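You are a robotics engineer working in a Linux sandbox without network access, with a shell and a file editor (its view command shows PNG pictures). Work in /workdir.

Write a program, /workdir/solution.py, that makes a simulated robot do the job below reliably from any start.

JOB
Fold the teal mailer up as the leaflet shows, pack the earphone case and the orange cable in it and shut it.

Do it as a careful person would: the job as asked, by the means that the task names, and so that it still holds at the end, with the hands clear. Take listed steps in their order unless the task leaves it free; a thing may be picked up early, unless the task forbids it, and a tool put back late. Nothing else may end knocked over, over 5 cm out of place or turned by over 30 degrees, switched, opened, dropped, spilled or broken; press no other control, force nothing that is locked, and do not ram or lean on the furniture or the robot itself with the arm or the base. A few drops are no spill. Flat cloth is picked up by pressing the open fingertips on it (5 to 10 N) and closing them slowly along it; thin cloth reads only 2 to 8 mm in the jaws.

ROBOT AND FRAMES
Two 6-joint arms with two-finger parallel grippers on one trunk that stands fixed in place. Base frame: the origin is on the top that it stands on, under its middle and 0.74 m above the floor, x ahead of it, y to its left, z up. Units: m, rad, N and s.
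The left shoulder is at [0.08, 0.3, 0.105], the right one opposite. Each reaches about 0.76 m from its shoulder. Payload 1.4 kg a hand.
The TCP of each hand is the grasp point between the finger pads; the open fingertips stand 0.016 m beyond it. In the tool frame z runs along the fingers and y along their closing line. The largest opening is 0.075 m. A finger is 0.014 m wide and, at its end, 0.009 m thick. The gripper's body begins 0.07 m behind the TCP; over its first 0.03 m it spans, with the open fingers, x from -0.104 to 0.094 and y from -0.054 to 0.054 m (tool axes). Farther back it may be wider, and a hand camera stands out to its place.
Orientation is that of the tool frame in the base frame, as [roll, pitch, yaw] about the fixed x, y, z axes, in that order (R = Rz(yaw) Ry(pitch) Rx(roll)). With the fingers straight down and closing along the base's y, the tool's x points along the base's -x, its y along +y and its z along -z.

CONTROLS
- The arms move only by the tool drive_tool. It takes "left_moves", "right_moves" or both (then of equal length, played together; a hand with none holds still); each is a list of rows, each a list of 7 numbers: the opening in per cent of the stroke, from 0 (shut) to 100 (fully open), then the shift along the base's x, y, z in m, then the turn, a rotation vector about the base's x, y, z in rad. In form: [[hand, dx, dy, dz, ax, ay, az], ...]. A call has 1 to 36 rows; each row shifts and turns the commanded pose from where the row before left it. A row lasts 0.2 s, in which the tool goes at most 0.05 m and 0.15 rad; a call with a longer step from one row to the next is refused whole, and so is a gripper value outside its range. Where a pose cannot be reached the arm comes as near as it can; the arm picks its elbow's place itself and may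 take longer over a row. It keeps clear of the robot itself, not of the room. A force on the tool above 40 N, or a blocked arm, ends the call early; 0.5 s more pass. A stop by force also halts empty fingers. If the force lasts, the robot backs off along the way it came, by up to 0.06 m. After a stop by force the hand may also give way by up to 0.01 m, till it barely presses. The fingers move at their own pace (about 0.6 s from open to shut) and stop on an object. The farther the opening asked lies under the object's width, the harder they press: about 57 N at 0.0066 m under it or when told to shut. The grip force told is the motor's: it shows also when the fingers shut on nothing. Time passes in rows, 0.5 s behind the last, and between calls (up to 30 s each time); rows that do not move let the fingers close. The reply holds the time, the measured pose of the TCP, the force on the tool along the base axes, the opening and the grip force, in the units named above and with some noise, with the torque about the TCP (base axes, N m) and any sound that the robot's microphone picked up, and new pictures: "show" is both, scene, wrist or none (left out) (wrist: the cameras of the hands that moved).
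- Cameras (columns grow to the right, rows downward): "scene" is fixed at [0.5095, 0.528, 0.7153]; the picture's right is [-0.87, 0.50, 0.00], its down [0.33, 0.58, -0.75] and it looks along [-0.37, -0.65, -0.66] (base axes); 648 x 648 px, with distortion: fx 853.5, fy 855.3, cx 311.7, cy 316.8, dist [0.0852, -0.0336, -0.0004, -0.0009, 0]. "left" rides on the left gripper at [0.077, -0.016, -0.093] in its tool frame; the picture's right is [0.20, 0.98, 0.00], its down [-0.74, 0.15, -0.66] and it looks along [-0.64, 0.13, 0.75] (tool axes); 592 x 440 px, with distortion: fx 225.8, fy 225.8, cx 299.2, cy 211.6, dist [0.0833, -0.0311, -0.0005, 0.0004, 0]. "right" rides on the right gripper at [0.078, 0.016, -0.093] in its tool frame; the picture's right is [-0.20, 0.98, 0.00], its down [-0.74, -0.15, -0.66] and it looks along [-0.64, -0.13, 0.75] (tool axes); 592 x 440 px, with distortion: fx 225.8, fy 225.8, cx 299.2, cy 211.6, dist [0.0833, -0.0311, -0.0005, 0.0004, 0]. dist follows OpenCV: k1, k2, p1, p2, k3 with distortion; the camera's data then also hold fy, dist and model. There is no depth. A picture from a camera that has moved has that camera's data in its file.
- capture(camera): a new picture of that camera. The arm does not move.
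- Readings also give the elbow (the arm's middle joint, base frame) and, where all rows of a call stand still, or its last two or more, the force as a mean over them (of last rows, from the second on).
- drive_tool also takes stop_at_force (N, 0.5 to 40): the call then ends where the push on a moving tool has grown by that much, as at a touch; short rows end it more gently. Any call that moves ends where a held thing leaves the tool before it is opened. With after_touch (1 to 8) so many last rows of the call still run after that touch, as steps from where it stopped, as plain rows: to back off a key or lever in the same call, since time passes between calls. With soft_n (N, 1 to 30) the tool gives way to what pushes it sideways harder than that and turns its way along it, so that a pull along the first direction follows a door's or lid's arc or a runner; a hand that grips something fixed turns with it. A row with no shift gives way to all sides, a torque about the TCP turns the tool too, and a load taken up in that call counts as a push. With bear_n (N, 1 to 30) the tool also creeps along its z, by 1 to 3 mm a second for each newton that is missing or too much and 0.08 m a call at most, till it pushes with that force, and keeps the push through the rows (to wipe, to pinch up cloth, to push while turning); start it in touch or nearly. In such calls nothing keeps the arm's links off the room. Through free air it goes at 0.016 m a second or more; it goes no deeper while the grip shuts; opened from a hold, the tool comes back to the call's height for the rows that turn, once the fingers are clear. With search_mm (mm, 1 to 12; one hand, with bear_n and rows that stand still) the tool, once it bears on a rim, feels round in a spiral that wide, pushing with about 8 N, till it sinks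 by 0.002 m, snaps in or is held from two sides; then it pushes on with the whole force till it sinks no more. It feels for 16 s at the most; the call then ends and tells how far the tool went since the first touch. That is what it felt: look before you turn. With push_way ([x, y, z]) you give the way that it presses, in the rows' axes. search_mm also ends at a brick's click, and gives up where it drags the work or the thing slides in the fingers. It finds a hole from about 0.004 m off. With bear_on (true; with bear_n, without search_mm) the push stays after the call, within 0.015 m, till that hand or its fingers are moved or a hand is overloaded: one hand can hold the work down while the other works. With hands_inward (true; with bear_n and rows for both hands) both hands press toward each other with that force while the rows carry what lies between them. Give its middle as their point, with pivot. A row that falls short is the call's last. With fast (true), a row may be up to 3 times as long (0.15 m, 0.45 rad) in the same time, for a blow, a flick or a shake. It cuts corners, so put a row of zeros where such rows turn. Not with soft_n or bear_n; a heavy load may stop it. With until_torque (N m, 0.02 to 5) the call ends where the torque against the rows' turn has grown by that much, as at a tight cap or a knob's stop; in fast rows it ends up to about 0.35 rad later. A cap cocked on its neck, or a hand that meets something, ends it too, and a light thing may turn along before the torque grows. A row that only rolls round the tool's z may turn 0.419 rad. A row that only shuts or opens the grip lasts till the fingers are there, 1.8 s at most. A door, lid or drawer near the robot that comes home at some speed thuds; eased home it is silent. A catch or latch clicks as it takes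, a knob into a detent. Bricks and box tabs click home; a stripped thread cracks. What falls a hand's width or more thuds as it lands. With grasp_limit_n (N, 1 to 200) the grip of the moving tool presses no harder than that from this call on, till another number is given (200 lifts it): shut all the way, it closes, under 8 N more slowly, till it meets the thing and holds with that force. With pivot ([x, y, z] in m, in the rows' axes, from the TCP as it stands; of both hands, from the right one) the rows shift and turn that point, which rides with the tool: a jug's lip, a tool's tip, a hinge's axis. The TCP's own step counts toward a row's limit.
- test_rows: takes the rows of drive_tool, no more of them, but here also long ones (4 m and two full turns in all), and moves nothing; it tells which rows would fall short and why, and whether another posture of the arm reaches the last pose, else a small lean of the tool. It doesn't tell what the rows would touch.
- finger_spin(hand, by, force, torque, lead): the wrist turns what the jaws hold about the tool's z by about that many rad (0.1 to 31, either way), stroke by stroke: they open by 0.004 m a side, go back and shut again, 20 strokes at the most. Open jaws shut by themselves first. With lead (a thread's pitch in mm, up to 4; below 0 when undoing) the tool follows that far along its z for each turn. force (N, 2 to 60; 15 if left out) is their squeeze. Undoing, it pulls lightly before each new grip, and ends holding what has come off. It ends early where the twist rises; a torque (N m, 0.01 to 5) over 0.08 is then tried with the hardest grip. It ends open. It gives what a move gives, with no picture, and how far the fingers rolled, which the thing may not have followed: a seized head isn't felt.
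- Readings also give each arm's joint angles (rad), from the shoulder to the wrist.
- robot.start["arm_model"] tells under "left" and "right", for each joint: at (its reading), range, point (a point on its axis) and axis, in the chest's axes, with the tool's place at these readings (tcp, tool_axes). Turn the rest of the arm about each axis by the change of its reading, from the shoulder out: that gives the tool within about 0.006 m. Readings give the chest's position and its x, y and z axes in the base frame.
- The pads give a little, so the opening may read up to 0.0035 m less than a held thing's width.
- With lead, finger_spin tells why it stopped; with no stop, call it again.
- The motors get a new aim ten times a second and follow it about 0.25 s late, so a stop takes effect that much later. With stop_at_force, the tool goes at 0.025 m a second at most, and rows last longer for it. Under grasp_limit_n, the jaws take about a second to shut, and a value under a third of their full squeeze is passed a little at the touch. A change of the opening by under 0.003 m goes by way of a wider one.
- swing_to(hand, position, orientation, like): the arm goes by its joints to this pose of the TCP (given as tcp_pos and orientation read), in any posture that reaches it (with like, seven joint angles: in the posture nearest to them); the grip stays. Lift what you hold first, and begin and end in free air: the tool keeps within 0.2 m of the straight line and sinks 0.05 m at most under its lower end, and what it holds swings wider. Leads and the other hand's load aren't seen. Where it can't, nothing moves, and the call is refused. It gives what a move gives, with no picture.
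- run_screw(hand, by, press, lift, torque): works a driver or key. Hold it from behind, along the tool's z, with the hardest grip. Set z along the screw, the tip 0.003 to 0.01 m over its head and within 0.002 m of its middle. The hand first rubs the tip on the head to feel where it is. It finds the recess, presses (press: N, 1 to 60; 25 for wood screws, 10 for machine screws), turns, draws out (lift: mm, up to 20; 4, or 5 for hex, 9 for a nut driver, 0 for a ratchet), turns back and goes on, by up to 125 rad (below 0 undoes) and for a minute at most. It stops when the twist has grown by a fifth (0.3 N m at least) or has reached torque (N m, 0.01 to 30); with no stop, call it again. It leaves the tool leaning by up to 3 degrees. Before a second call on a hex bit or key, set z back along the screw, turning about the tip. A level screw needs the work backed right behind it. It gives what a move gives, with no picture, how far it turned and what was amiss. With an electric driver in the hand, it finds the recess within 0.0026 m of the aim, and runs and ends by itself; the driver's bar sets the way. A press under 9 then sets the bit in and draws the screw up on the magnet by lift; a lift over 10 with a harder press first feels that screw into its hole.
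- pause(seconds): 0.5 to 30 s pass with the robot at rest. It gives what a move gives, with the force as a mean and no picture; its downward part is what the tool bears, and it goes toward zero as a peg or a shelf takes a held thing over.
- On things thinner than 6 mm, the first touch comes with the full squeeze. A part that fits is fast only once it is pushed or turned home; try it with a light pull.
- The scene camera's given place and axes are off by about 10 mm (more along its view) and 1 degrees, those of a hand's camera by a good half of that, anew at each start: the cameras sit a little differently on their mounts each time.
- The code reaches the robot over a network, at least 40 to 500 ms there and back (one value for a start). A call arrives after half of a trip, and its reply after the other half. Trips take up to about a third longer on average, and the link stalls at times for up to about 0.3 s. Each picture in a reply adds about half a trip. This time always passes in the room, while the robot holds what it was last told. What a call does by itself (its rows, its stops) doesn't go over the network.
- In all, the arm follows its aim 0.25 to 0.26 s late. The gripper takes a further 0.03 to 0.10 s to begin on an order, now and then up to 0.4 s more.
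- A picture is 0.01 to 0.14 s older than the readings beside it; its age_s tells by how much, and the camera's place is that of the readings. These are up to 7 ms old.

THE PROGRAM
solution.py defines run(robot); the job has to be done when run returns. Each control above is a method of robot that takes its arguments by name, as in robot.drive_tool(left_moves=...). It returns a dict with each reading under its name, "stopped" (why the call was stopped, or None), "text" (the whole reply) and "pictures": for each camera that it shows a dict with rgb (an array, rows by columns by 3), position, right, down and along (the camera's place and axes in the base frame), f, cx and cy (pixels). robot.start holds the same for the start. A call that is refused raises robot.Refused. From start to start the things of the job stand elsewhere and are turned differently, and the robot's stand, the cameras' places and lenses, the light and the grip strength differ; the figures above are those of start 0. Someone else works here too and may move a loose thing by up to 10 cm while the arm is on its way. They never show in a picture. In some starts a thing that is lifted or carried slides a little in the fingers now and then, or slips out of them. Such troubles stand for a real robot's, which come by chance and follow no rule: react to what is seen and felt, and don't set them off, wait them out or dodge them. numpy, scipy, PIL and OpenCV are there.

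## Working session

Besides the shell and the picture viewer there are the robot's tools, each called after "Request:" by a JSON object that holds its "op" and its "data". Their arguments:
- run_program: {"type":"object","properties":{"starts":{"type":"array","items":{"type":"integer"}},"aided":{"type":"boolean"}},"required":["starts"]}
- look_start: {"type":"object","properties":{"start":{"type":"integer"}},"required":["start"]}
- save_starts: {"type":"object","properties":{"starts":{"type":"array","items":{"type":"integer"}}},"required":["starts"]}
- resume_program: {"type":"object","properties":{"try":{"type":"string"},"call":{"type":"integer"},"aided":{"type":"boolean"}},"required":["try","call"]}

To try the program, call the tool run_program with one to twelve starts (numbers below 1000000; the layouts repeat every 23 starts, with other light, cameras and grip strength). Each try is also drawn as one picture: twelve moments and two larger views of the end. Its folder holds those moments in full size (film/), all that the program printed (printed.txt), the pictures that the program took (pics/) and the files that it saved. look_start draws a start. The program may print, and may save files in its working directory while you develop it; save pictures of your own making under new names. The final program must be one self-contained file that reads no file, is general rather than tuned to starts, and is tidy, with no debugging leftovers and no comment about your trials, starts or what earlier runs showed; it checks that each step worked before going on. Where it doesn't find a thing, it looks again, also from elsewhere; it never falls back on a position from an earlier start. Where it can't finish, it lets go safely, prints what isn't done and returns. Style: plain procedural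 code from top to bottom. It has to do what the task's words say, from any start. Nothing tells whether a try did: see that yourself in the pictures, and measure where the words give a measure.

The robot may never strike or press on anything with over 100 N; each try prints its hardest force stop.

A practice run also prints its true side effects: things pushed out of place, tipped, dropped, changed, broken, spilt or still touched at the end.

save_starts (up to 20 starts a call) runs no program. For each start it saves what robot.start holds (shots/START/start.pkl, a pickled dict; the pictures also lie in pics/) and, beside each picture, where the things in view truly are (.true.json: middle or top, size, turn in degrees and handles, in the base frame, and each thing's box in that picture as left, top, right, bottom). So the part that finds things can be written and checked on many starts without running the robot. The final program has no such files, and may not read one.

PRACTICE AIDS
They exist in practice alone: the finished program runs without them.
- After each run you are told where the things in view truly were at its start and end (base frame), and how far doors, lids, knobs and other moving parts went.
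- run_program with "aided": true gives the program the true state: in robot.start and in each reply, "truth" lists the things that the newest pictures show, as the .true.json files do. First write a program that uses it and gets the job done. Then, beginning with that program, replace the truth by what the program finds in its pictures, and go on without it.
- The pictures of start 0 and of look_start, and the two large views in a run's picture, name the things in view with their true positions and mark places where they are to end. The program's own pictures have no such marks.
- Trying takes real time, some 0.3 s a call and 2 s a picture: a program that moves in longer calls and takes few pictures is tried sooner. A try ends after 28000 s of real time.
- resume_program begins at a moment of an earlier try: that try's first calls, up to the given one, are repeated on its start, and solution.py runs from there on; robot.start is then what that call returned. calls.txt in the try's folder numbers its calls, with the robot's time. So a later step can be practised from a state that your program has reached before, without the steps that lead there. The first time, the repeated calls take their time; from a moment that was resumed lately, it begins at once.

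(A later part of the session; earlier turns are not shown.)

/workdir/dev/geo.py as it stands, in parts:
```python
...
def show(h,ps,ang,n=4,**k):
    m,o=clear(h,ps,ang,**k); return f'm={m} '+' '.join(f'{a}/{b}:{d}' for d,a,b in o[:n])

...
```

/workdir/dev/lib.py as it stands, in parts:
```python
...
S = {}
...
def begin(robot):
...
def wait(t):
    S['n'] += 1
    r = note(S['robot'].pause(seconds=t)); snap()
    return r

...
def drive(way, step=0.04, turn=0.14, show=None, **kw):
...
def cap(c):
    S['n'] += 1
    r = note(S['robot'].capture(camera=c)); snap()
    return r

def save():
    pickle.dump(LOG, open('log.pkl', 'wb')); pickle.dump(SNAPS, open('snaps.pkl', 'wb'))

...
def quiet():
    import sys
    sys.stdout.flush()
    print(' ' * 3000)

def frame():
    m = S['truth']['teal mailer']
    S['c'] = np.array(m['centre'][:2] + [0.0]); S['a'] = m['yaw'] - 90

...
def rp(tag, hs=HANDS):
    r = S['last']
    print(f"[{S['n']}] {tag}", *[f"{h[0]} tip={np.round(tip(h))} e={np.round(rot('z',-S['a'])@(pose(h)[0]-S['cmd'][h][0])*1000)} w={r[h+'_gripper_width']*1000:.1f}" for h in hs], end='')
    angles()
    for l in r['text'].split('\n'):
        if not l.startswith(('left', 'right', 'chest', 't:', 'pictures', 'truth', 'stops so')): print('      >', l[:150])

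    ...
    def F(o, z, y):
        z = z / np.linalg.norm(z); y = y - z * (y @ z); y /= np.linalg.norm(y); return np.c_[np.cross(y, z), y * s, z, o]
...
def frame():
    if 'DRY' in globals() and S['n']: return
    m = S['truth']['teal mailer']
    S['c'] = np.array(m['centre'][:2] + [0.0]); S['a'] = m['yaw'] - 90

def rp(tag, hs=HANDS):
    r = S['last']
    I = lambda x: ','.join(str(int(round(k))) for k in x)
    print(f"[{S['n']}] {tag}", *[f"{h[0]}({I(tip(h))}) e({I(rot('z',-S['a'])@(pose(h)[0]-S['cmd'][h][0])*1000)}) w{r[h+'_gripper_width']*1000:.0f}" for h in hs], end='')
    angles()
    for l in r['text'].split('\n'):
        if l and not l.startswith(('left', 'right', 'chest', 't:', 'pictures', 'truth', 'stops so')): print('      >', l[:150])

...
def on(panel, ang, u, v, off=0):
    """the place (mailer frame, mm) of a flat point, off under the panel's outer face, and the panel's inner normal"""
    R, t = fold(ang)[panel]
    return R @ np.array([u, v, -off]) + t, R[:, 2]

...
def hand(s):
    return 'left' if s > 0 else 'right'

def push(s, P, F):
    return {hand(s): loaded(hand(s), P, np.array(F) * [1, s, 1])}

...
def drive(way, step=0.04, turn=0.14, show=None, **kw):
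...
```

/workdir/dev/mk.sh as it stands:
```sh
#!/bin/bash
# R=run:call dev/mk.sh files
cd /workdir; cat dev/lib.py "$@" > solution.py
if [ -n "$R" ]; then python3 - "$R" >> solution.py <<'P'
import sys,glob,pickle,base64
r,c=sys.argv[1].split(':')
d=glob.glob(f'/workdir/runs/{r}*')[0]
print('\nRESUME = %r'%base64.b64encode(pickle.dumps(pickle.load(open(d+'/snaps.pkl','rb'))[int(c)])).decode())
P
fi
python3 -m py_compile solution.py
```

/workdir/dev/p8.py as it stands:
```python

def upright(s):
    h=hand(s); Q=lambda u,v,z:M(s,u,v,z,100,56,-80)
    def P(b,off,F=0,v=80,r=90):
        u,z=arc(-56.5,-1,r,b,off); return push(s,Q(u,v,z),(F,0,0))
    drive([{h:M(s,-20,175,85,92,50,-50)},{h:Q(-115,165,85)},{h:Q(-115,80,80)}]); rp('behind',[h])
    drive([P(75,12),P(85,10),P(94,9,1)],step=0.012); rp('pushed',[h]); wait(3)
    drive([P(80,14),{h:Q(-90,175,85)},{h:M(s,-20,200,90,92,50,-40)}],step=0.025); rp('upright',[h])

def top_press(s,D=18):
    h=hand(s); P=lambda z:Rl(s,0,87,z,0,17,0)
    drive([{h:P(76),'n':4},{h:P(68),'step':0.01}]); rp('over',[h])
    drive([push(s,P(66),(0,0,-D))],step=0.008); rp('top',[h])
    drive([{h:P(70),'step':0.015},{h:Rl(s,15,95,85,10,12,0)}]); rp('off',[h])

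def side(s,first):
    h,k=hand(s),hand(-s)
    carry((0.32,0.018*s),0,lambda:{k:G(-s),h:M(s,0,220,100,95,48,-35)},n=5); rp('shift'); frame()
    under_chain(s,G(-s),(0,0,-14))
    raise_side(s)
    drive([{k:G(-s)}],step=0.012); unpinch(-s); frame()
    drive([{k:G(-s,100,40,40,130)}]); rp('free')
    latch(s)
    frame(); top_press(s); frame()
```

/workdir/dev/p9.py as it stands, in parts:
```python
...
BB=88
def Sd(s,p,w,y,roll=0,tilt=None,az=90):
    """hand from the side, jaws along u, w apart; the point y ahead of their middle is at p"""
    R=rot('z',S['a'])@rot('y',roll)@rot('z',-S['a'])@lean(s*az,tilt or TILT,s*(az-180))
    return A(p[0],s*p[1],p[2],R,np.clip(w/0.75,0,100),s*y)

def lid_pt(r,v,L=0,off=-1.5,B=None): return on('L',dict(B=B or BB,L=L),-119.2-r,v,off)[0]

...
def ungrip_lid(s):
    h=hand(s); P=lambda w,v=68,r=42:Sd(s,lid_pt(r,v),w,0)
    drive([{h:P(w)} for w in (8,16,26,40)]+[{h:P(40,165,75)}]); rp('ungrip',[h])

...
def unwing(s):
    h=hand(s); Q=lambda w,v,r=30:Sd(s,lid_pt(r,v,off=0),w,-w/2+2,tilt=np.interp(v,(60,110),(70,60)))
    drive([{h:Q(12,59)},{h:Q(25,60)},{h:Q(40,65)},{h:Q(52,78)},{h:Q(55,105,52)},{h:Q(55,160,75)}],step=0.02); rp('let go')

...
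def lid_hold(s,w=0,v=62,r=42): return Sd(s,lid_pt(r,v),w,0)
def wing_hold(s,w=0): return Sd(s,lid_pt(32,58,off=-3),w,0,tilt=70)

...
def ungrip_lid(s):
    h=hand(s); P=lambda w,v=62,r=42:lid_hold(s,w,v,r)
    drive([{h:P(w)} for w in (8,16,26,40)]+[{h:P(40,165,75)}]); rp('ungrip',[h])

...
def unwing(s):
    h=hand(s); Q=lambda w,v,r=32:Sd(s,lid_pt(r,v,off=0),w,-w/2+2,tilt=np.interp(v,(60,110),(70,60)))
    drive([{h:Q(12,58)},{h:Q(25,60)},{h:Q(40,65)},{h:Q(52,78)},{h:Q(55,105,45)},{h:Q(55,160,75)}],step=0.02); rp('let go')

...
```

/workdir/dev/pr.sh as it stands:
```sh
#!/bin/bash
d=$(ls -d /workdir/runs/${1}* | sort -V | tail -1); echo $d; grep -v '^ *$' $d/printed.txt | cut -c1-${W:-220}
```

```bash
cd /workdir; cat >> dev/p9.py <<'E'

def crease(f,M0): return M0*np.interp(f,(-5,12,45,90,150),(0,0.9,1,1.2,1.5))*1000

def wing(s,H):
    h,k=hand(s),hand(-s)
    def P(f,rho=38,r=52,off=3,load=1):
        p,n=on('Wl',dict(B=BB,Wl=f),-119.2-r,82+rho,off); F=n*crease(f,0.09)/rho*load
        w=75 if f<100 else min(75,p[0]-lid_pt(r,0,off=0)[0]+(150-f)*0.6)
        p=p+[6*F[0]-1.5*F[1],0,0]
        return {**push(s,Sd(s,p,w,w/2+9*np.clip((110-f)/40,0,1),tilt=np.interp(f,(75,135),(61,70))),F),**push(-s,H,F*[-1,1,0])}
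    drive([{h:Sd(s,(-85,170,125),75,46)},P(-20,off=10)]); rp('ready',[h])
    for w in ([P(0),P(12),P(30)],[P(50)],[P(70)],[P(90)],[P(110,36,48)],[P(130,33,42,load=0.4)]):
        drive(w,step=0.01); rp('wing')
    drive([{h:wing_hold(s,w),k:H} for w in (24,16,11,7,4,0,0)],step=0.012); rp('pinch')

def corner(s,L,T,F=(0,0,0),rho=31,v=12,extra=0,roll=None):
    a=dict(B=BB,L=L,T=T)
    p,n=on('T',a,-229.1-rho,v,0); q,m=on('L',a,-229.1+rho,v,0); d=p-q
    w=np.linalg.norm(d)+extra
    return push(s,Sd(s,q,w,-w/2,np.degrees(np.arctan2(-d[2],d[0])) if roll is None else roll),F)

def tuck(s,H):
    h,k=hand(s),hand(-s)
    def P(f,roll,rho=36,off=5):
        p,n=on('T',dict(B=BB,T=f),-229.1-rho,12,off); F=n*crease(f,0.13)/rho
        p=p+[3*F[0]-1*F[2],0,0]
        return {**push(s,Sd(s,p,75,37.5+9*np.clip((110-f)/60,0,1),roll),F),**push(-s,H,F*[-1,0,0])}
    drive([{h:Sd(s,(-90,150,190),75,46,-10)},{h:Sd(s,(-90,12,210),75,46,-10)}]); rp('ready',[h])
    for w in ([P(0,-10),P(12,-10),P(30,-10)],[P(50,-15)],[P(70,-20)],[P(90,-25)],[P(102,-30)]):
        drive(w,step=0.01); rp('tuck')
    drive([{**corner(s,0,100,(0,0,-4),extra=14),k:H,'n':3},{**corner(s,0,105,(0,0,-3)),'n':3}]); rp('V')

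def shut(s):
    h=hand(s)
    for Ls in ((12,24),(36,48),(58,),(64,69)):
        drive([corner(s,L,120,(0,0,-4)) for L in Ls],step=0.012); rp('lid',[h])
    P=lambda L,w,roll,D:push(s,Sd(s,lid_pt(80,12,L,6),w,-w/2-4,roll),(0,0,-D))
    drive([dict(P(72,55,28,3),n=3),dict(P(80,70,5,4),n=3)]); rp('free',[h])
    drive([P(92,70,0,8)],step=0.008); rp('down',[h]); wait(8); rp('held',[h])
    drive([{h:Sd(s,(20,12,85),70,-39),'step':0.01},{h:Sd(s,(-10,150,120),70,-39)}]); rp('off',[h]); wait(5); rp('end',[h])
E
cat > dev/m.py <<'E'

def run(robot):
    begin(robot); frame(); S['ang']=None
    wing(1,lid_hold(-1))
    ungrip_lid(-1)
    wing(-1,wing_hold(1))
    unwing(1); frame()
    tuck(1,wing_hold(-1))
    unwing(-1); frame()
    shut(1)
    cap('scene')
    save(); quiet()
E
R=066:115 dev/mk.sh dev/p6.py dev/p7.py dev/p8.py dev/p9.py dev/m.py; python3 dev/dry.py 16
```

```text
dry okDRY call 116 left margin 0.02 row 5 [-0.11 -0.47  2.34  1.52  0.52 -1.86]
```

Request:
{"op": "resume_program", "data": {"try": "066_start16", "call": 115, "aided": true}}

```text
start 16: the program ran to its end; ended at 422 s after 37 calls; force stops 0; side effects: parcel lid is still touched; picture: runs/067_start16/film.png
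truly, at the start (base frame, m): teal mailer middle [0.182, -0.076, 0.002], turned 77.0 degrees; earphone case middle [0.148, 0.215, 0.01], turned 98.0 degrees; teal mailer inside top [0.179, -0.075, 0.003], turned 77.0 degrees; orange cable middle [0.228, -0.438, 0.009], turned 178.0 degrees; yellow cloth middle [0.181, -0.615, 0.006]; teal mailer right inner wall middle [0.226, 0.113, 0.002], turned to 0.0 degrees (shut 90.0, open 0.0); blue towel middle [-0.093, -0.617, 0.01]; teal mailer right wall top middle [0.218, 0.08, 0.002], turned to 0.0 degrees (shut 90.0, open 0.0); teal mailer left inner wall middle [0.139, -0.265, 0.002], turned to 0.0 degrees (shut 90.0, open 0.0); teal mailer right front ear middle [0.292, 0.017, 0.002], turned to -0.0 degrees (shut 90.0, open 0.0); teal mailer right outer wall middle [0.21, 0.046, 0.002], turned to -0.0 degrees (shut 90.0, open 0.0); teal mailer left wall top middle [0.147, -0.232, 0.002], turned to 0.0 degrees (shut 90.0, open 0.0); teal mailer left front ear middle [0.241, -0.207, 0.002], turned to -0.0 degrees (shut 90.0, open 0.0); teal mailer left outer wall middle [0.155, -0.198, 0.002], turned to -0.0 degrees (shut 90.0, open 0.0); teal mailer right back ear middle [0.123, 0.056, 0.002], turned to 0.0 degrees (shut 90.0, open 0.0); teal mailer left back ear middle [0.072, -0.169, 0.002], turned to 0.0 degrees (shut 90.0, open 0.0)
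truly, at the end (base frame, m): teal mailer middle [0.274, 0.067, 0.002], turned 106.0 degrees; earphone case middle [0.148, 0.215, 0.01], turned 98.0 degrees; teal mailer inside top [0.27, 0.066, 0.003], turned 106.0 degrees; orange cable middle [0.228, -0.438, 0.009], turned 178.0 degrees; teal mailer tuck flap middle [0.345, 0.087, 0.088], turned to 37.7 degrees (shut 90.0, open 0.0); teal mailer right lid wing middle [0.256, 0.142, 0.059], turned to 102.9 degrees (shut 90.0, open 0.0); teal mailer right wall top middle [0.249, 0.154, 0.065], turned to 87.5 degrees (shut 90.0, open 0.0); teal mailer front wall middle [0.329, 0.083, 0.033], turned to 88.6 degrees (shut 90.0, open 0.0); teal mailer right inner wall middle [0.25, 0.15, 0.034], turned to 91.9 degrees (shut 90.0, open 0.0); teal mailer right outer wall middle [0.248, 0.157, 0.033], turned to 89.6 degrees (shut 90.0, open 0.0); teal mailer lid middle [0.27, 0.066, 0.081], turned to 72.4 degrees (shut 90.0, open 0.0); teal mailer left wall top middle [0.298, -0.02, 0.065], turned to 87.1 degrees (shut 90.0, open 0.0); teal mailer back wall middle [0.219, 0.051, 0.033], turned to 90.2 degrees (shut 90.0, open 0.0); teal mailer left lid wing middle [0.298, -0.006, 0.059], turned to 102.9 degrees (shut 90.0, open 0.0); teal mailer left back ear middle [0.268, -0.028, 0.032], turned to 89.5 degrees (shut 90.0, open 0.0); teal mailer left outer wall middle [0.299, -0.023, 0.033], turned to 89.6 degrees (shut 90.0, open 0.0)
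truly, parts that move: teal mailer right inner wall turns from 90 (shut) to 0 (open) degrees: 0 at the start, 0 to 91.9 on the way, 91.9 at the end; teal mailer right wall top turns from 90 (shut) to 0 (open) degrees: 0 at the start, 0 to 87.5 on the way, 87.5 at the end; teal mailer left inner wall turns from 90 (shut) to 0 (open) degrees: 0 at the start, 0 to 92.2 on the way, 92.2 at the end; teal mailer right front ear turns from 90 (shut) to 0 (open) degrees: -0 at the start, -0 to 89.5 on the way, 89.5 at the end; teal mailer right outer wall turns from 90 (shut) to 0 (open) degrees: -0 at the start, -0 to 89.6 on the way, 89.6 at the end; teal mailer left wall top turns from 90 (shut) to 0 (open) degrees: 0 at the start, 0 to 87.2 on the way, 87.1 at the end; teal mailer left front ear turns from 90 (shut) to 0 (open) degrees: -0 at the start, -0 to 89.5 on the way, 89.5 at the end; teal mailer left outer wall turns from 90 (shut) to 0 (open) degrees: -0 at the start, -0 to 89.6 on the way, 89.6 at the end
```

```bash
cd /workdir; dev/pr.sh | sed -E 's/ (C|E[FB]|I|O)[lr]=[0-9]+//g' | cut -c1-190
```

```text
/workdir/runs/067_start16
[116] ready l(-132,111,115) e(-1,-3,0) w74   [310, 5, 2] 92.0 1 B=85 F=89
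[117] wing l(-83,113,118) e(-14,-3,-3) w75 r(-56,-63,106) e(14,-4,1) w3   [320, -5, 2] 86.0 0 B=85 F=89 L=2 Wl=20 Wr=5
[118] wing l(-74,106,119) e(-13,-1,-4) w75 r(-55,-64,107) e(13,-5,-1) w3   [322, -6, 2] 85.0 0 B=85 F=89 L=2 Wl=40 Wr=4
[119] wing l(-69,97,119) e(-9,2,-5) w75 r(-54,-64,107) e(11,-7,-3) w3   [323, -5, 2] 86.0 0 B=85 Wl=64 Wr=4
[120] wing l(-67,83,119) e(-5,2,-3) w75 r(-52,-64,107) e(7,-7,-5) w3   [324, -5, 2] 87.0 0 B=85 Wl=91 Wr=2
[121] wing l(-61,71,116) e(4,2,-1) w61 r(-52,-63,107) e(1,-7,-7) w3   [323, -2, 2] 89.0 0 B=85 Wl=121
[122] wing l(-56,62,109) e(6,0,1) w42 r(-55,-62,107) e(0,-2,-4) w3   [318, 2, 2] 91.0 0 B=85 Wl=135
[123] pinch l(-57,56,100) e(1,-2,4) w5 r(-57,-62,106) e(3,0,0) w3   [316, 1, 2] 90.0 0 B=85 Wl=172
[124] ungrip r(-62,-164,135) e(-1,1,-4) w40   [315, 1, 2] 89.0 0 B=85 F=89 Wl=172 Wr=6
[125] ready r(-131,-113,114) e(-1,0,-1) w74   [315, 0, 2] 89.0 0 B=85 F=89 Wl=172 Wr=6
[126] wing l(-55,55,99) e(13,0,4) w5 r(-84,-115,116) e(-15,0,-5) w74   [319, 1, 2] 91.0 0 B=85 F=89 Wl=172 Wr=31
[127] wing l(-54,56,99) e(13,1,2) w5 r(-74,-109,117) e(-13,-2,-6) w75   [321, 3, 2] 92.0 0 B=85 F=89 Wl=172 Wr=45
[128] wing l(-53,56,99) e(10,1,0) w5 r(-67,-98,117) e(-8,-3,-6) w75   [322, 3, 2] 91.0 0 B=85 F=89 Wl=172 Wr=70
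[129] wing l(-52,56,100) e(7,2,-1) w5 r(-64,-86,118) e(-3,-4,-5) w75   [323, 3, 2] 91.0 0 B=85 F=89 Wl=172 Wr=92
[130] wing l(-53,56,100) e(0,2,-3) w5 r(-62,-72,117) e(2,-3,-1) w61   [321, 1, 2] 90.0 0 B=85 Wl=172 Wr=126
[131] wing l(-54,55,100) e(-1,-2,0) w5 r(-56,-63,109) e(6,-1,1) w42   [317, -3, 2] 87.0 0 B=85 Wl=172 Wr=138
[132] pinch l(-55,56,100) e(3,-2,3) w5 r(-50,-57,99) e(7,1,3) w5   [319, 0, 2] 90.0 1 B=85 Wl=172 Wr=172
[133] let go l(-40,157,136) e(-2,-3,-3) w55 r(-50,-57,99) e(7,1,3) w5   [320, 2, 4] 92.0 2 B=85 F=91 Wl=103 Wr=172
[134] ready l(-136,11,201) e(-1,-1,-1) w75   [319, 3, 4] 92.0 2 B=85 F=89 Wl=103 Wr=172
[135] tuck l(-94,10,198) e(-20,-7,3) w74 r(-60,-58,99) e(15,-1,6) w5   [315, 2, 2] 93.0 0 B=85 F=89 L=3 T=27 Wl=103 Wr=172
[136] tuck l(-85,10,189) e(-17,-11,13) w74 r(-59,-58,99) e(12,-1,5) w5   [316, 2, 2] 93.0 0 B=85 F=89 L=3 T=38 Wl=103 Wr=172
[137] tuck l(-75,9,176) e(-9,-15,21) w74 r(-58,-58,99) e(8,-1,4) w5   [316, 1, 2] 93.0 0 B=85 F=89 L=3 T=57 Wl=103 Wr=172
[138] tuck l(-66,5,167) e(3,-21,34) w75 r(-58,-58,99) e(1,0,3) w5   [316, 1, 2] 93.0 0 B=85 F=89 L=3 T=68 Wl=103 Wr=172
[139] tuck l(-64,6,156) e(9,-21,38) w75 r(-57,-58,99) e(-3,0,2) w5   [317, 2, 2] 94.0 0 B=85 F=89 L=2 T=82 Wl=103 Wr=172
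[140] V l(-52,7,156) e(3,-14,27) w40 r(-56,-58,99) e(2,0,2) w5   [320, 3, 2] 94.0 0 B=85 F=89 T=91 Wl=103 Wr=172
STOPPED stopped in row 1 (left hand): the held thing left the tool; the commanded pose is now the measured one
[142] let go l(-48,7,159) e(7,-14,29) w40 r(-41,-159,138) e(-4,1,-1) w55   [318, 0, 2] 91.0 0 B=85 F=89 L=7 T=76 Wl=103 Wr=103
[143] lid l(-1,11,143) e(21,-12,26) w33   [318, 0, 2] 91.0 0 B=88 F=89 L=31 T=89 Wl=103 Wr=103
[144] lid l(14,21,92) e(4,1,-5) w34   [284, 10, 2] 92.0 0 B=88 F=89 L=76 T=58 Wl=103 Wr=103
[145] lid l(20,21,77) e(0,1,-7) w33   [284, 10, 2] 92.0 0 B=88 F=89 L=85 T=54 Wl=103 Wr=103
[146] lid l(28,17,75) e(1,-2,7) w34   [283, 10, 2] 92.0 0 F=89 L=86 T=51 Wl=103 Wr=103
[147] free l(49,16,72) e(-1,-5,8) w70   [279, 11, 2] 92.0 0 F=89 L=87 T=38 Wl=103 Wr=103
[148] down l(54,15,69) e(11,-17,37) w70   [279, 11, 2] 92.0 0 F=89 L=88 T=23 Wl=103 Wr=103
[149] held l(54,14,69) e(11,-17,37) w70   [279, 10, 2] 92.0 0 F=89 L=88 T=22 Wl=103 Wr=103
[150] off l(26,151,106) e(-2,0,-13) w70   [274, 67, 2] 106.0 0 B=90 F=89 L=73 T=38 Wl=103 Wr=103
[151] end l(26,151,106) e(-2,0,-13) w70   [274, 67, 2] 106.0 0 B=90 F=89 L=72 T=38 Wl=103 Wr=103
```

```bash
cd /workdir; cat >> dev/p9.py <<'E'

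def corner(s,L,T,F=(0,0,0),rho=34,v=12,extra=0,off=0,roll=None):
    a=dict(B=BB,L=L,T=T)
    p,n=on('T',a,-229.1-rho,v,off); q,m=on('L',a,-229.1+rho,v,0); d=p-q
    w=min(75,np.linalg.norm(d)+extra)
    return push(s,Sd(s,p,w,w/2,np.degrees(np.arctan2(-d[2],d[0])) if roll is None else roll),F)

def tuck(s,H):
    h,k=hand(s),hand(-s)
    def P(f,roll,rho=39,w=75,load=1):
        p,n=on('T',dict(B=BB,T=f),-229.1-rho,12,np.interp(f,(0,50),(5,-2))); F=n*crease(f,0.14)/rho*load
        p=p+[3*F[0]-1*F[2],0,0]
        return {**push(s,Sd(s,p,w,w/2+9*np.clip((110-f)/60,0,1),roll),F),**push(-s,H,F*[-1,0,0])}
    drive([{h:Sd(s,(-90,150,190),75,46,-10)},{h:Sd(s,(-90,12,210),75,46,-10)}]); rp('ready',[h])
    for w in ([P(0,-10),P(12,-10),P(30,-10)],[P(50,-15),P(70,-20)],[P(90,-25),P(105,-28)],[P(120,-28,38,58,0.9)],[P(128,-26,37,40,0.7)]):
        drive(w,step=0.01); rp('tuck')
    drive([{**corner(s,0,130,(0,0,-3),off=-2),k:H,'n':3},{**corner(s,0,130,(0,0,-2)),'n':3}]); rp('V')

def shut(s):
    h=hand(s)
    for Ls in ((12,24),(36,48),(58,),(64,69)):
        drive([corner(s,L,130,(0.5,0,-2)) for L in Ls],step=0.012); rp('lid',[h])
    P=lambda L,w,roll,D:push(s,Sd(s,lid_pt(78,12,L,3),w,-w/2-2,roll),(0,0,-D))
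    drive([dict(P(70,42,30,2),n=3)]); rp('free',[h])
    drive([dict(P(72,55,15,2),n=3),dict(P(78,70,0,3),n=3)]); rp('free',[h])
    drive([P(92,70,0,7)],step=0.008); rp('down',[h]); wait(8); rp('held',[h])
    drive([{h:Sd(s,(20,12,75),70,-39),'step':0.01},{h:Sd(s,(20,12,150),70,-39,tilt=50)}]); rp('off',[h]); wait(5); rp('end',[h])
E
cat > dev/m.py <<'E'

def run(robot):
    begin(robot); frame(); S['ang']=None
    tuck(1,wing_hold(-1))
    unwing(-1); frame()
    shut(1)
    cap('scene')
    save(); quiet()
E
R=067:133 dev/mk.sh dev/p6.py dev/p7.py dev/p8.py dev/p9.py dev/m.py; python3 dev/dry.py 16
```

```text
dry ok
```

Request:
{"op": "resume_program", "data": {"try": "067_start16", "call": 133, "aided": true}}

```text
start 16: the program ran to its end; ended at 424 s after 21 calls; force stops 0; side effects: none; picture: runs/068_start16/film.png
truly, at the start (base frame, m): teal mailer middle [0.182, -0.076, 0.002], turned 77.0 degrees; earphone case middle [0.148, 0.215, 0.01], turned 98.0 degrees; teal mailer inside top [0.179, -0.075, 0.003], turned 77.0 degrees; orange cable middle [0.228, -0.438, 0.009], turned 178.0 degrees; yellow cloth middle [0.181, -0.615, 0.006]; teal mailer right inner wall middle [0.226, 0.113, 0.002], turned to 0.0 degrees (shut 90.0, open 0.0); blue towel middle [-0.093, -0.617, 0.01]; teal mailer right wall top middle [0.218, 0.08, 0.002], turned to 0.0 degrees (shut 90.0, open 0.0); teal mailer left inner wall middle [0.139, -0.265, 0.002], turned to 0.0 degrees (shut 90.0, open 0.0); teal mailer right front ear middle [0.292, 0.017, 0.002], turned to -0.0 degrees (shut 90.0, open 0.0); teal mailer right outer wall middle [0.21, 0.046, 0.002], turned to -0.0 degrees (shut 90.0, open 0.0); teal mailer left wall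 top middle [0.147, -0.232, 0.002], turned to 0.0 degrees (shut 90.0, open 0.0); teal mailer left front ear middle [0.241, -0.207, 0.002], turned to -0.0 degrees (shut 90.0, open 0.0); teal mailer left outer wall middle [0.155, -0.198, 0.002], turned to -0.0 degrees (shut 90.0, open 0.0); teal mailer right back ear middle [0.123, 0.056, 0.002], turned to 0.0 degrees (shut 90.0, open 0.0); teal mailer left back ear middle [0.072, -0.169, 0.002], turned to 0.0 degrees (shut 90.0, open 0.0)
truly, at the end (base frame, m): teal mailer middle [0.29, 0.006, 0.002], turned 94.0 degrees; earphone case middle [0.148, 0.215, 0.01], turned 98.0 degrees; teal mailer inside top [0.286, 0.005, 0.003], turned 94.0 degrees; orange cable middle [0.228, -0.438, 0.009], turned 178.0 degrees; teal mailer tuck flap middle [0.351, 0.01, 0.121], turned to 50.9 degrees (shut 90.0, open 0.0); teal mailer lid middle [0.28, 0.005, 0.096], turned to 53.3 degrees (shut 90.0, open 0.0); teal mailer left wall top middle [0.296, -0.084, 0.065], turned to 86.9 degrees (shut 90.0, open 0.0); teal mailer left lid wing middle [0.298, -0.071, 0.078], turned to 103.1 degrees (shut 90.0, open 0.0); teal mailer right lid wing middle [0.288, 0.082, 0.078], turned to 103.1 degrees (shut 90.0, open 0.0); teal mailer front wall middle [0.347, 0.01, 0.033], turned to 89.1 degrees (shut 90.0, open 0.0); teal mailer left outer wall middle [0.296, -0.088, 0.033], turned to 89.6 degrees (shut 90.0, open 0.0); teal mailer left inner wall middle [0.296, -0.081, 0.034], turned to 92.4 degrees (shut 90.0, open 0.0); teal mailer left back ear middle [0.265, -0.086, 0.031], turned to 89.5 degrees (shut 90.0, open 0.0); teal mailer right wall top middle [0.284, 0.096, 0.065], turned to 87.4 degrees (shut 90.0, open 0.0); teal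 mailer left front ear middle [0.328, -0.082, 0.032], turned to 89.5 degrees (shut 90.0, open 0.0); teal mailer right inner wall middle [0.284, 0.092, 0.034], turned to 92.0 degrees (shut 90.0, open 0.0)
truly, parts that move: teal mailer right inner wall turns from 90 (shut) to 0 (open) degrees: 0 at the start, 0 to 92 on the way, 92 at the end; teal mailer right wall top turns from 90 (shut) to 0 (open) degrees: 0 at the start, 0 to 87.5 on the way, 87.4 at the end; teal mailer left inner wall turns from 90 (shut) to 0 (open) degrees: 0 at the start, 0 to 92.4 on the way, 92.4 at the end; teal mailer right front ear turns from 90 (shut) to 0 (open) degrees: -0 at the start, -0 to 89.5 on the way, 89.5 at the end; teal mailer right outer wall turns from 90 (shut) to 0 (open) degrees: -0 at the start, -0 to 89.6 on the way, 89.6 at the end; teal mailer left wall top turns from 90 (shut) to 0 (open) degrees: 0 at the start, 0 to 87.2 on the way, 86.9 at the end; teal mailer left front ear turns from 90 (shut) to 0 (open) degrees: -0 at the start, -0 to 89.5 on the way, 89.5 at the end; teal mailer left outer wall turns from 90 (shut) to 0 (open) degrees: -0 at the start, -0 to 89.6 on the way, 89.6 at the end
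```

```bash
cd /workdir; dev/pr.sh | sed -E 's/ (C|E[FB]|I|O)[lr]=[0-9]+//g' | cut -c1-190
```

```text
/workdir/runs/068_start16
[134] ready l(-136,11,201) e(-1,-1,-1) w75   [316, 3, 3] 92.0 1 B=85 F=89 Wl=103 Wr=172
[135] tuck l(-90,10,198) e(-21,-7,3) w74 r(-59,-58,98) e(15,-1,5) w5   [316, 2, 2] 93.0 0 B=85 F=89 L=3 T=30 Wl=103 Wr=172
[136] tuck l(-64,8,175) e(-4,-16,25) w75 r(-58,-58,98) e(8,-1,4) w5   [317, 0, 2] 93.0 0 B=85 F=89 L=3 T=64 Wl=103 Wr=172
[137] tuck l(-60,11,142) e(14,-16,32) w74 r(-56,-59,98) e(-4,0,0) w5   [319, 2, 2] 95.0 1 B=85 F=89 T=106 Wl=103 Wr=172
[138] tuck l(-57,10,144) e(20,-14,36) w58 r(-57,-59,98) e(-10,0,-1) w5   [319, 3, 3] 95.0 2 B=85 F=91 L=2 T=108 Wl=103 Wr=172
[139] tuck l(-55,10,146) e(17,-10,30) w41 r(-57,-59,98) e(-10,0,-1) w5   [318, 3, 3] 96.0 2 B=85 F=90 T=114 Wl=103 Wr=172
[140] V l(-52,8,151) e(2,-10,19) w33 r(-55,-60,98) e(3,-2,1) w5   [319, 1, 2] 95.0 0 B=85 F=89 T=115 Wl=103 Wr=172
STOPPED stopped in row 4 (left hand): the held thing left the tool; the commanded pose is now the measured one
[142] let go l(-45,6,160) e(9,-12,28) w31 r(-41,-157,139) e(-3,3,0) w55   [323, 0, 2] 94.0 0 B=86 F=89 L=4 T=92 Wl=103 Wr=103
[143] lid l(-3,10,147) e(13,-8,21) w32   [323, 0, 2] 94.0 0 B=91 F=89 L=23 T=98 Wl=103 Wr=103
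[144] lid l(18,13,107) e(6,-3,3) w32   [300, 3, 2] 94.0 0 B=91 F=89 L=61 T=91 Wl=103 Wr=103
[145] lid l(21,14,89) e(1,-1,-2) w31   [294, 4, 2] 94.0 0 B=91 F=89 L=74 T=85 Wl=103 Wr=103
STOPPED stopped in row 1 (left hand): the held thing left the tool; the commanded pose is now the measured one
[147] lid l(26,14,80) e(0,-1,5) w31   [291, 3, 2] 94.0 0 B=91 F=89 L=79 T=75 Wl=103 Wr=103
[148] free l(28,15,79) e(-4,0,2) w42   [290, 5, 2] 94.0 0 B=91 F=89 L=79 T=64 Wl=103 Wr=103
[149] free l(48,17,77) e(1,-2,6) w71   [290, 6, 2] 94.0 0 F=89 L=84 T=60 Wl=103 Wr=103
[150] down l(54,9,72) e(13,-21,39) w71   [290, 6, 2] 94.0 0 F=89 L=86 T=40 Wl=103 Wr=103
[151] held l(55,10,71) e(13,-20,38) w71   [290, 6, 2] 94.0 0 F=89 L=86 T=40 Wl=103 Wr=103
[152] off l(57,14,150) e(-2,2,0) w71   [290, 6, 2] 94.0 0 B=91 F=89 L=53 T=51 Wl=103 Wr=103
[153] end l(57,14,150) e(-2,2,0) w71   [290, 6, 2] 94.0 0 B=91 F=89 L=53 T=51 Wl=103 Wr=103
```

```bash
cd /workdir; cat >> dev/p9.py <<'E'

def corner(s,L,T,N=0,rho=31,v=5,extra=4,off=0,roll=None):
    a=dict(B=BB,L=L,T=T)
    p,n=on('T',a,-229.1-rho,v,off); q,m=on('L',a,-229.1+rho,v,0); d=p-q
    w=min(75,np.linalg.norm(d)+extra); e=np.radians(180-BB-L)
    F=-N*np.array([np.cos(e),0,np.sin(e)])+np.interp(L,(0,12,70),(0,0.9,1.2))*m
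    return push(s,Sd(s,p,w,w/2,np.degrees(np.arctan2(-d[2],d[0])) if roll is None else roll),F)

def tuck(s,H):
    h,k=hand(s),hand(-s)
    def P(f,roll,rho=38,w=75,load=1):
        p,n=on('T',dict(B=BB,T=f),-229.1-rho,5,np.interp(f,(0,50),(5,-2))); F=n*crease(f,0.14)/rho*load
        p=p+[3*F[0]-1*F[2],0,0]
        return {**push(s,Sd(s,p,w,w/2+9*np.clip((110-f)/60,0,1),roll),F),**push(-s,H,F*[-1,0,0])}
    drive([{h:Sd(s,(-90,150,190),75,46,-10)},{h:Sd(s,(-90,5,210),75,46,-10)}]); rp('ready',[h])
    for w in ([P(0,-10),P(12,-10),P(30,-10)],[P(50,-15),P(70,-20)],[P(90,-25),P(108,-28,36,66)]):
        drive(w,step=0.01); rp('tuck')
    drive([{**corner(s,0,112,5.5,off=-2),k:H,'n':4}]); rp('V')

def shut(s):
    h,k=hand(s),hand(-s)
    Br=lambda u,v,z:Sd(-s,(u,v,z),0,0,tilt=52,az=118)
    drive([corner(s,L,112,5.5) for L in (12,24,34)],step=0.012); rp('lid',[h]); frame()
    drive([{k:Br(-95,150,70)},{k:Br(-85,22,38)},{k:Br(-68,22,36),'step':0.008}]); rp('brace')
    for Ls in ((46,),(56,),(64,),(72,)):
        drive([{**corner(s,L,112,6),**push(-s,Br(-66,22,36),(np.interp(L,(40,70),(0.5,2.5)),0,0))} for L in Ls],step=0.012); rp('lid')
    P=lambda L,w,roll,D:push(s,Sd(s,lid_pt(80,5,L,3),w,-w/2-2,roll),(0,0,-D))
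    drive([{**P(73,50,25,2),k:Br(-66,22,36),'n':4}]); rp('free',[h])
    drive([dict(P(76,60,10,2),n=3),dict(P(82,70,0,3),n=3)]); rp('free',[h])
    drive([P(92,70,0,7)],step=0.008); rp('down',[h]); wait(8); rp('held',[h])
    drive([{h:Sd(s,(20,5,75),70,-39),k:Br(-85,25,45),'step':0.01},{h:Sd(s,(20,12,150),70,-39,tilt=50),k:Br(-85,150,100)}]); rp('off',[h]); wait(5); rp('end',[h])
E
R=067:133 dev/mk.sh dev/p6.py dev/p7.py dev/p8.py dev/p9.py dev/m.py; python3 dev/dry.py 16; cat > /tmp/t.py <<'E'
import sys; sys.path.insert(0,'/workdir/dev')
from geo import *
import geo
exec(open('/workdir/dev/p6.py').read()+open('/workdir/dev/p7.py').read()+open('/workdir/dev/p9.py').read())
S['c']=np.array([0.315,0,0])
base=dict(B=88,F=88,EFl=90,EFr=90,EBl=90,EBr=90,Ol=90,Or=90,Cl=90,Cr=90,Il=90,Ir=90)
for L in (34,60): print(show('right',Sd(-1,(-66,22,36),0,0,tilt=52,az=118),dict(base,Wl=100,Wr=100,T=112,L=L),n=6,parts=True))
E
python3 /tmp/t.py
```

```text
dry ok
m=0.42 B/fing:-1 L/fing:-1 L/body:13 Wr/body:13 table/cam:20 EBr/fing:22
m=0.42 B/fing:-1 L/fing:-1 Wr/fing:18 table/cam:20 EBr/fing:22 Cr/fing:23DRY call 141 near r:own/=0@4
```

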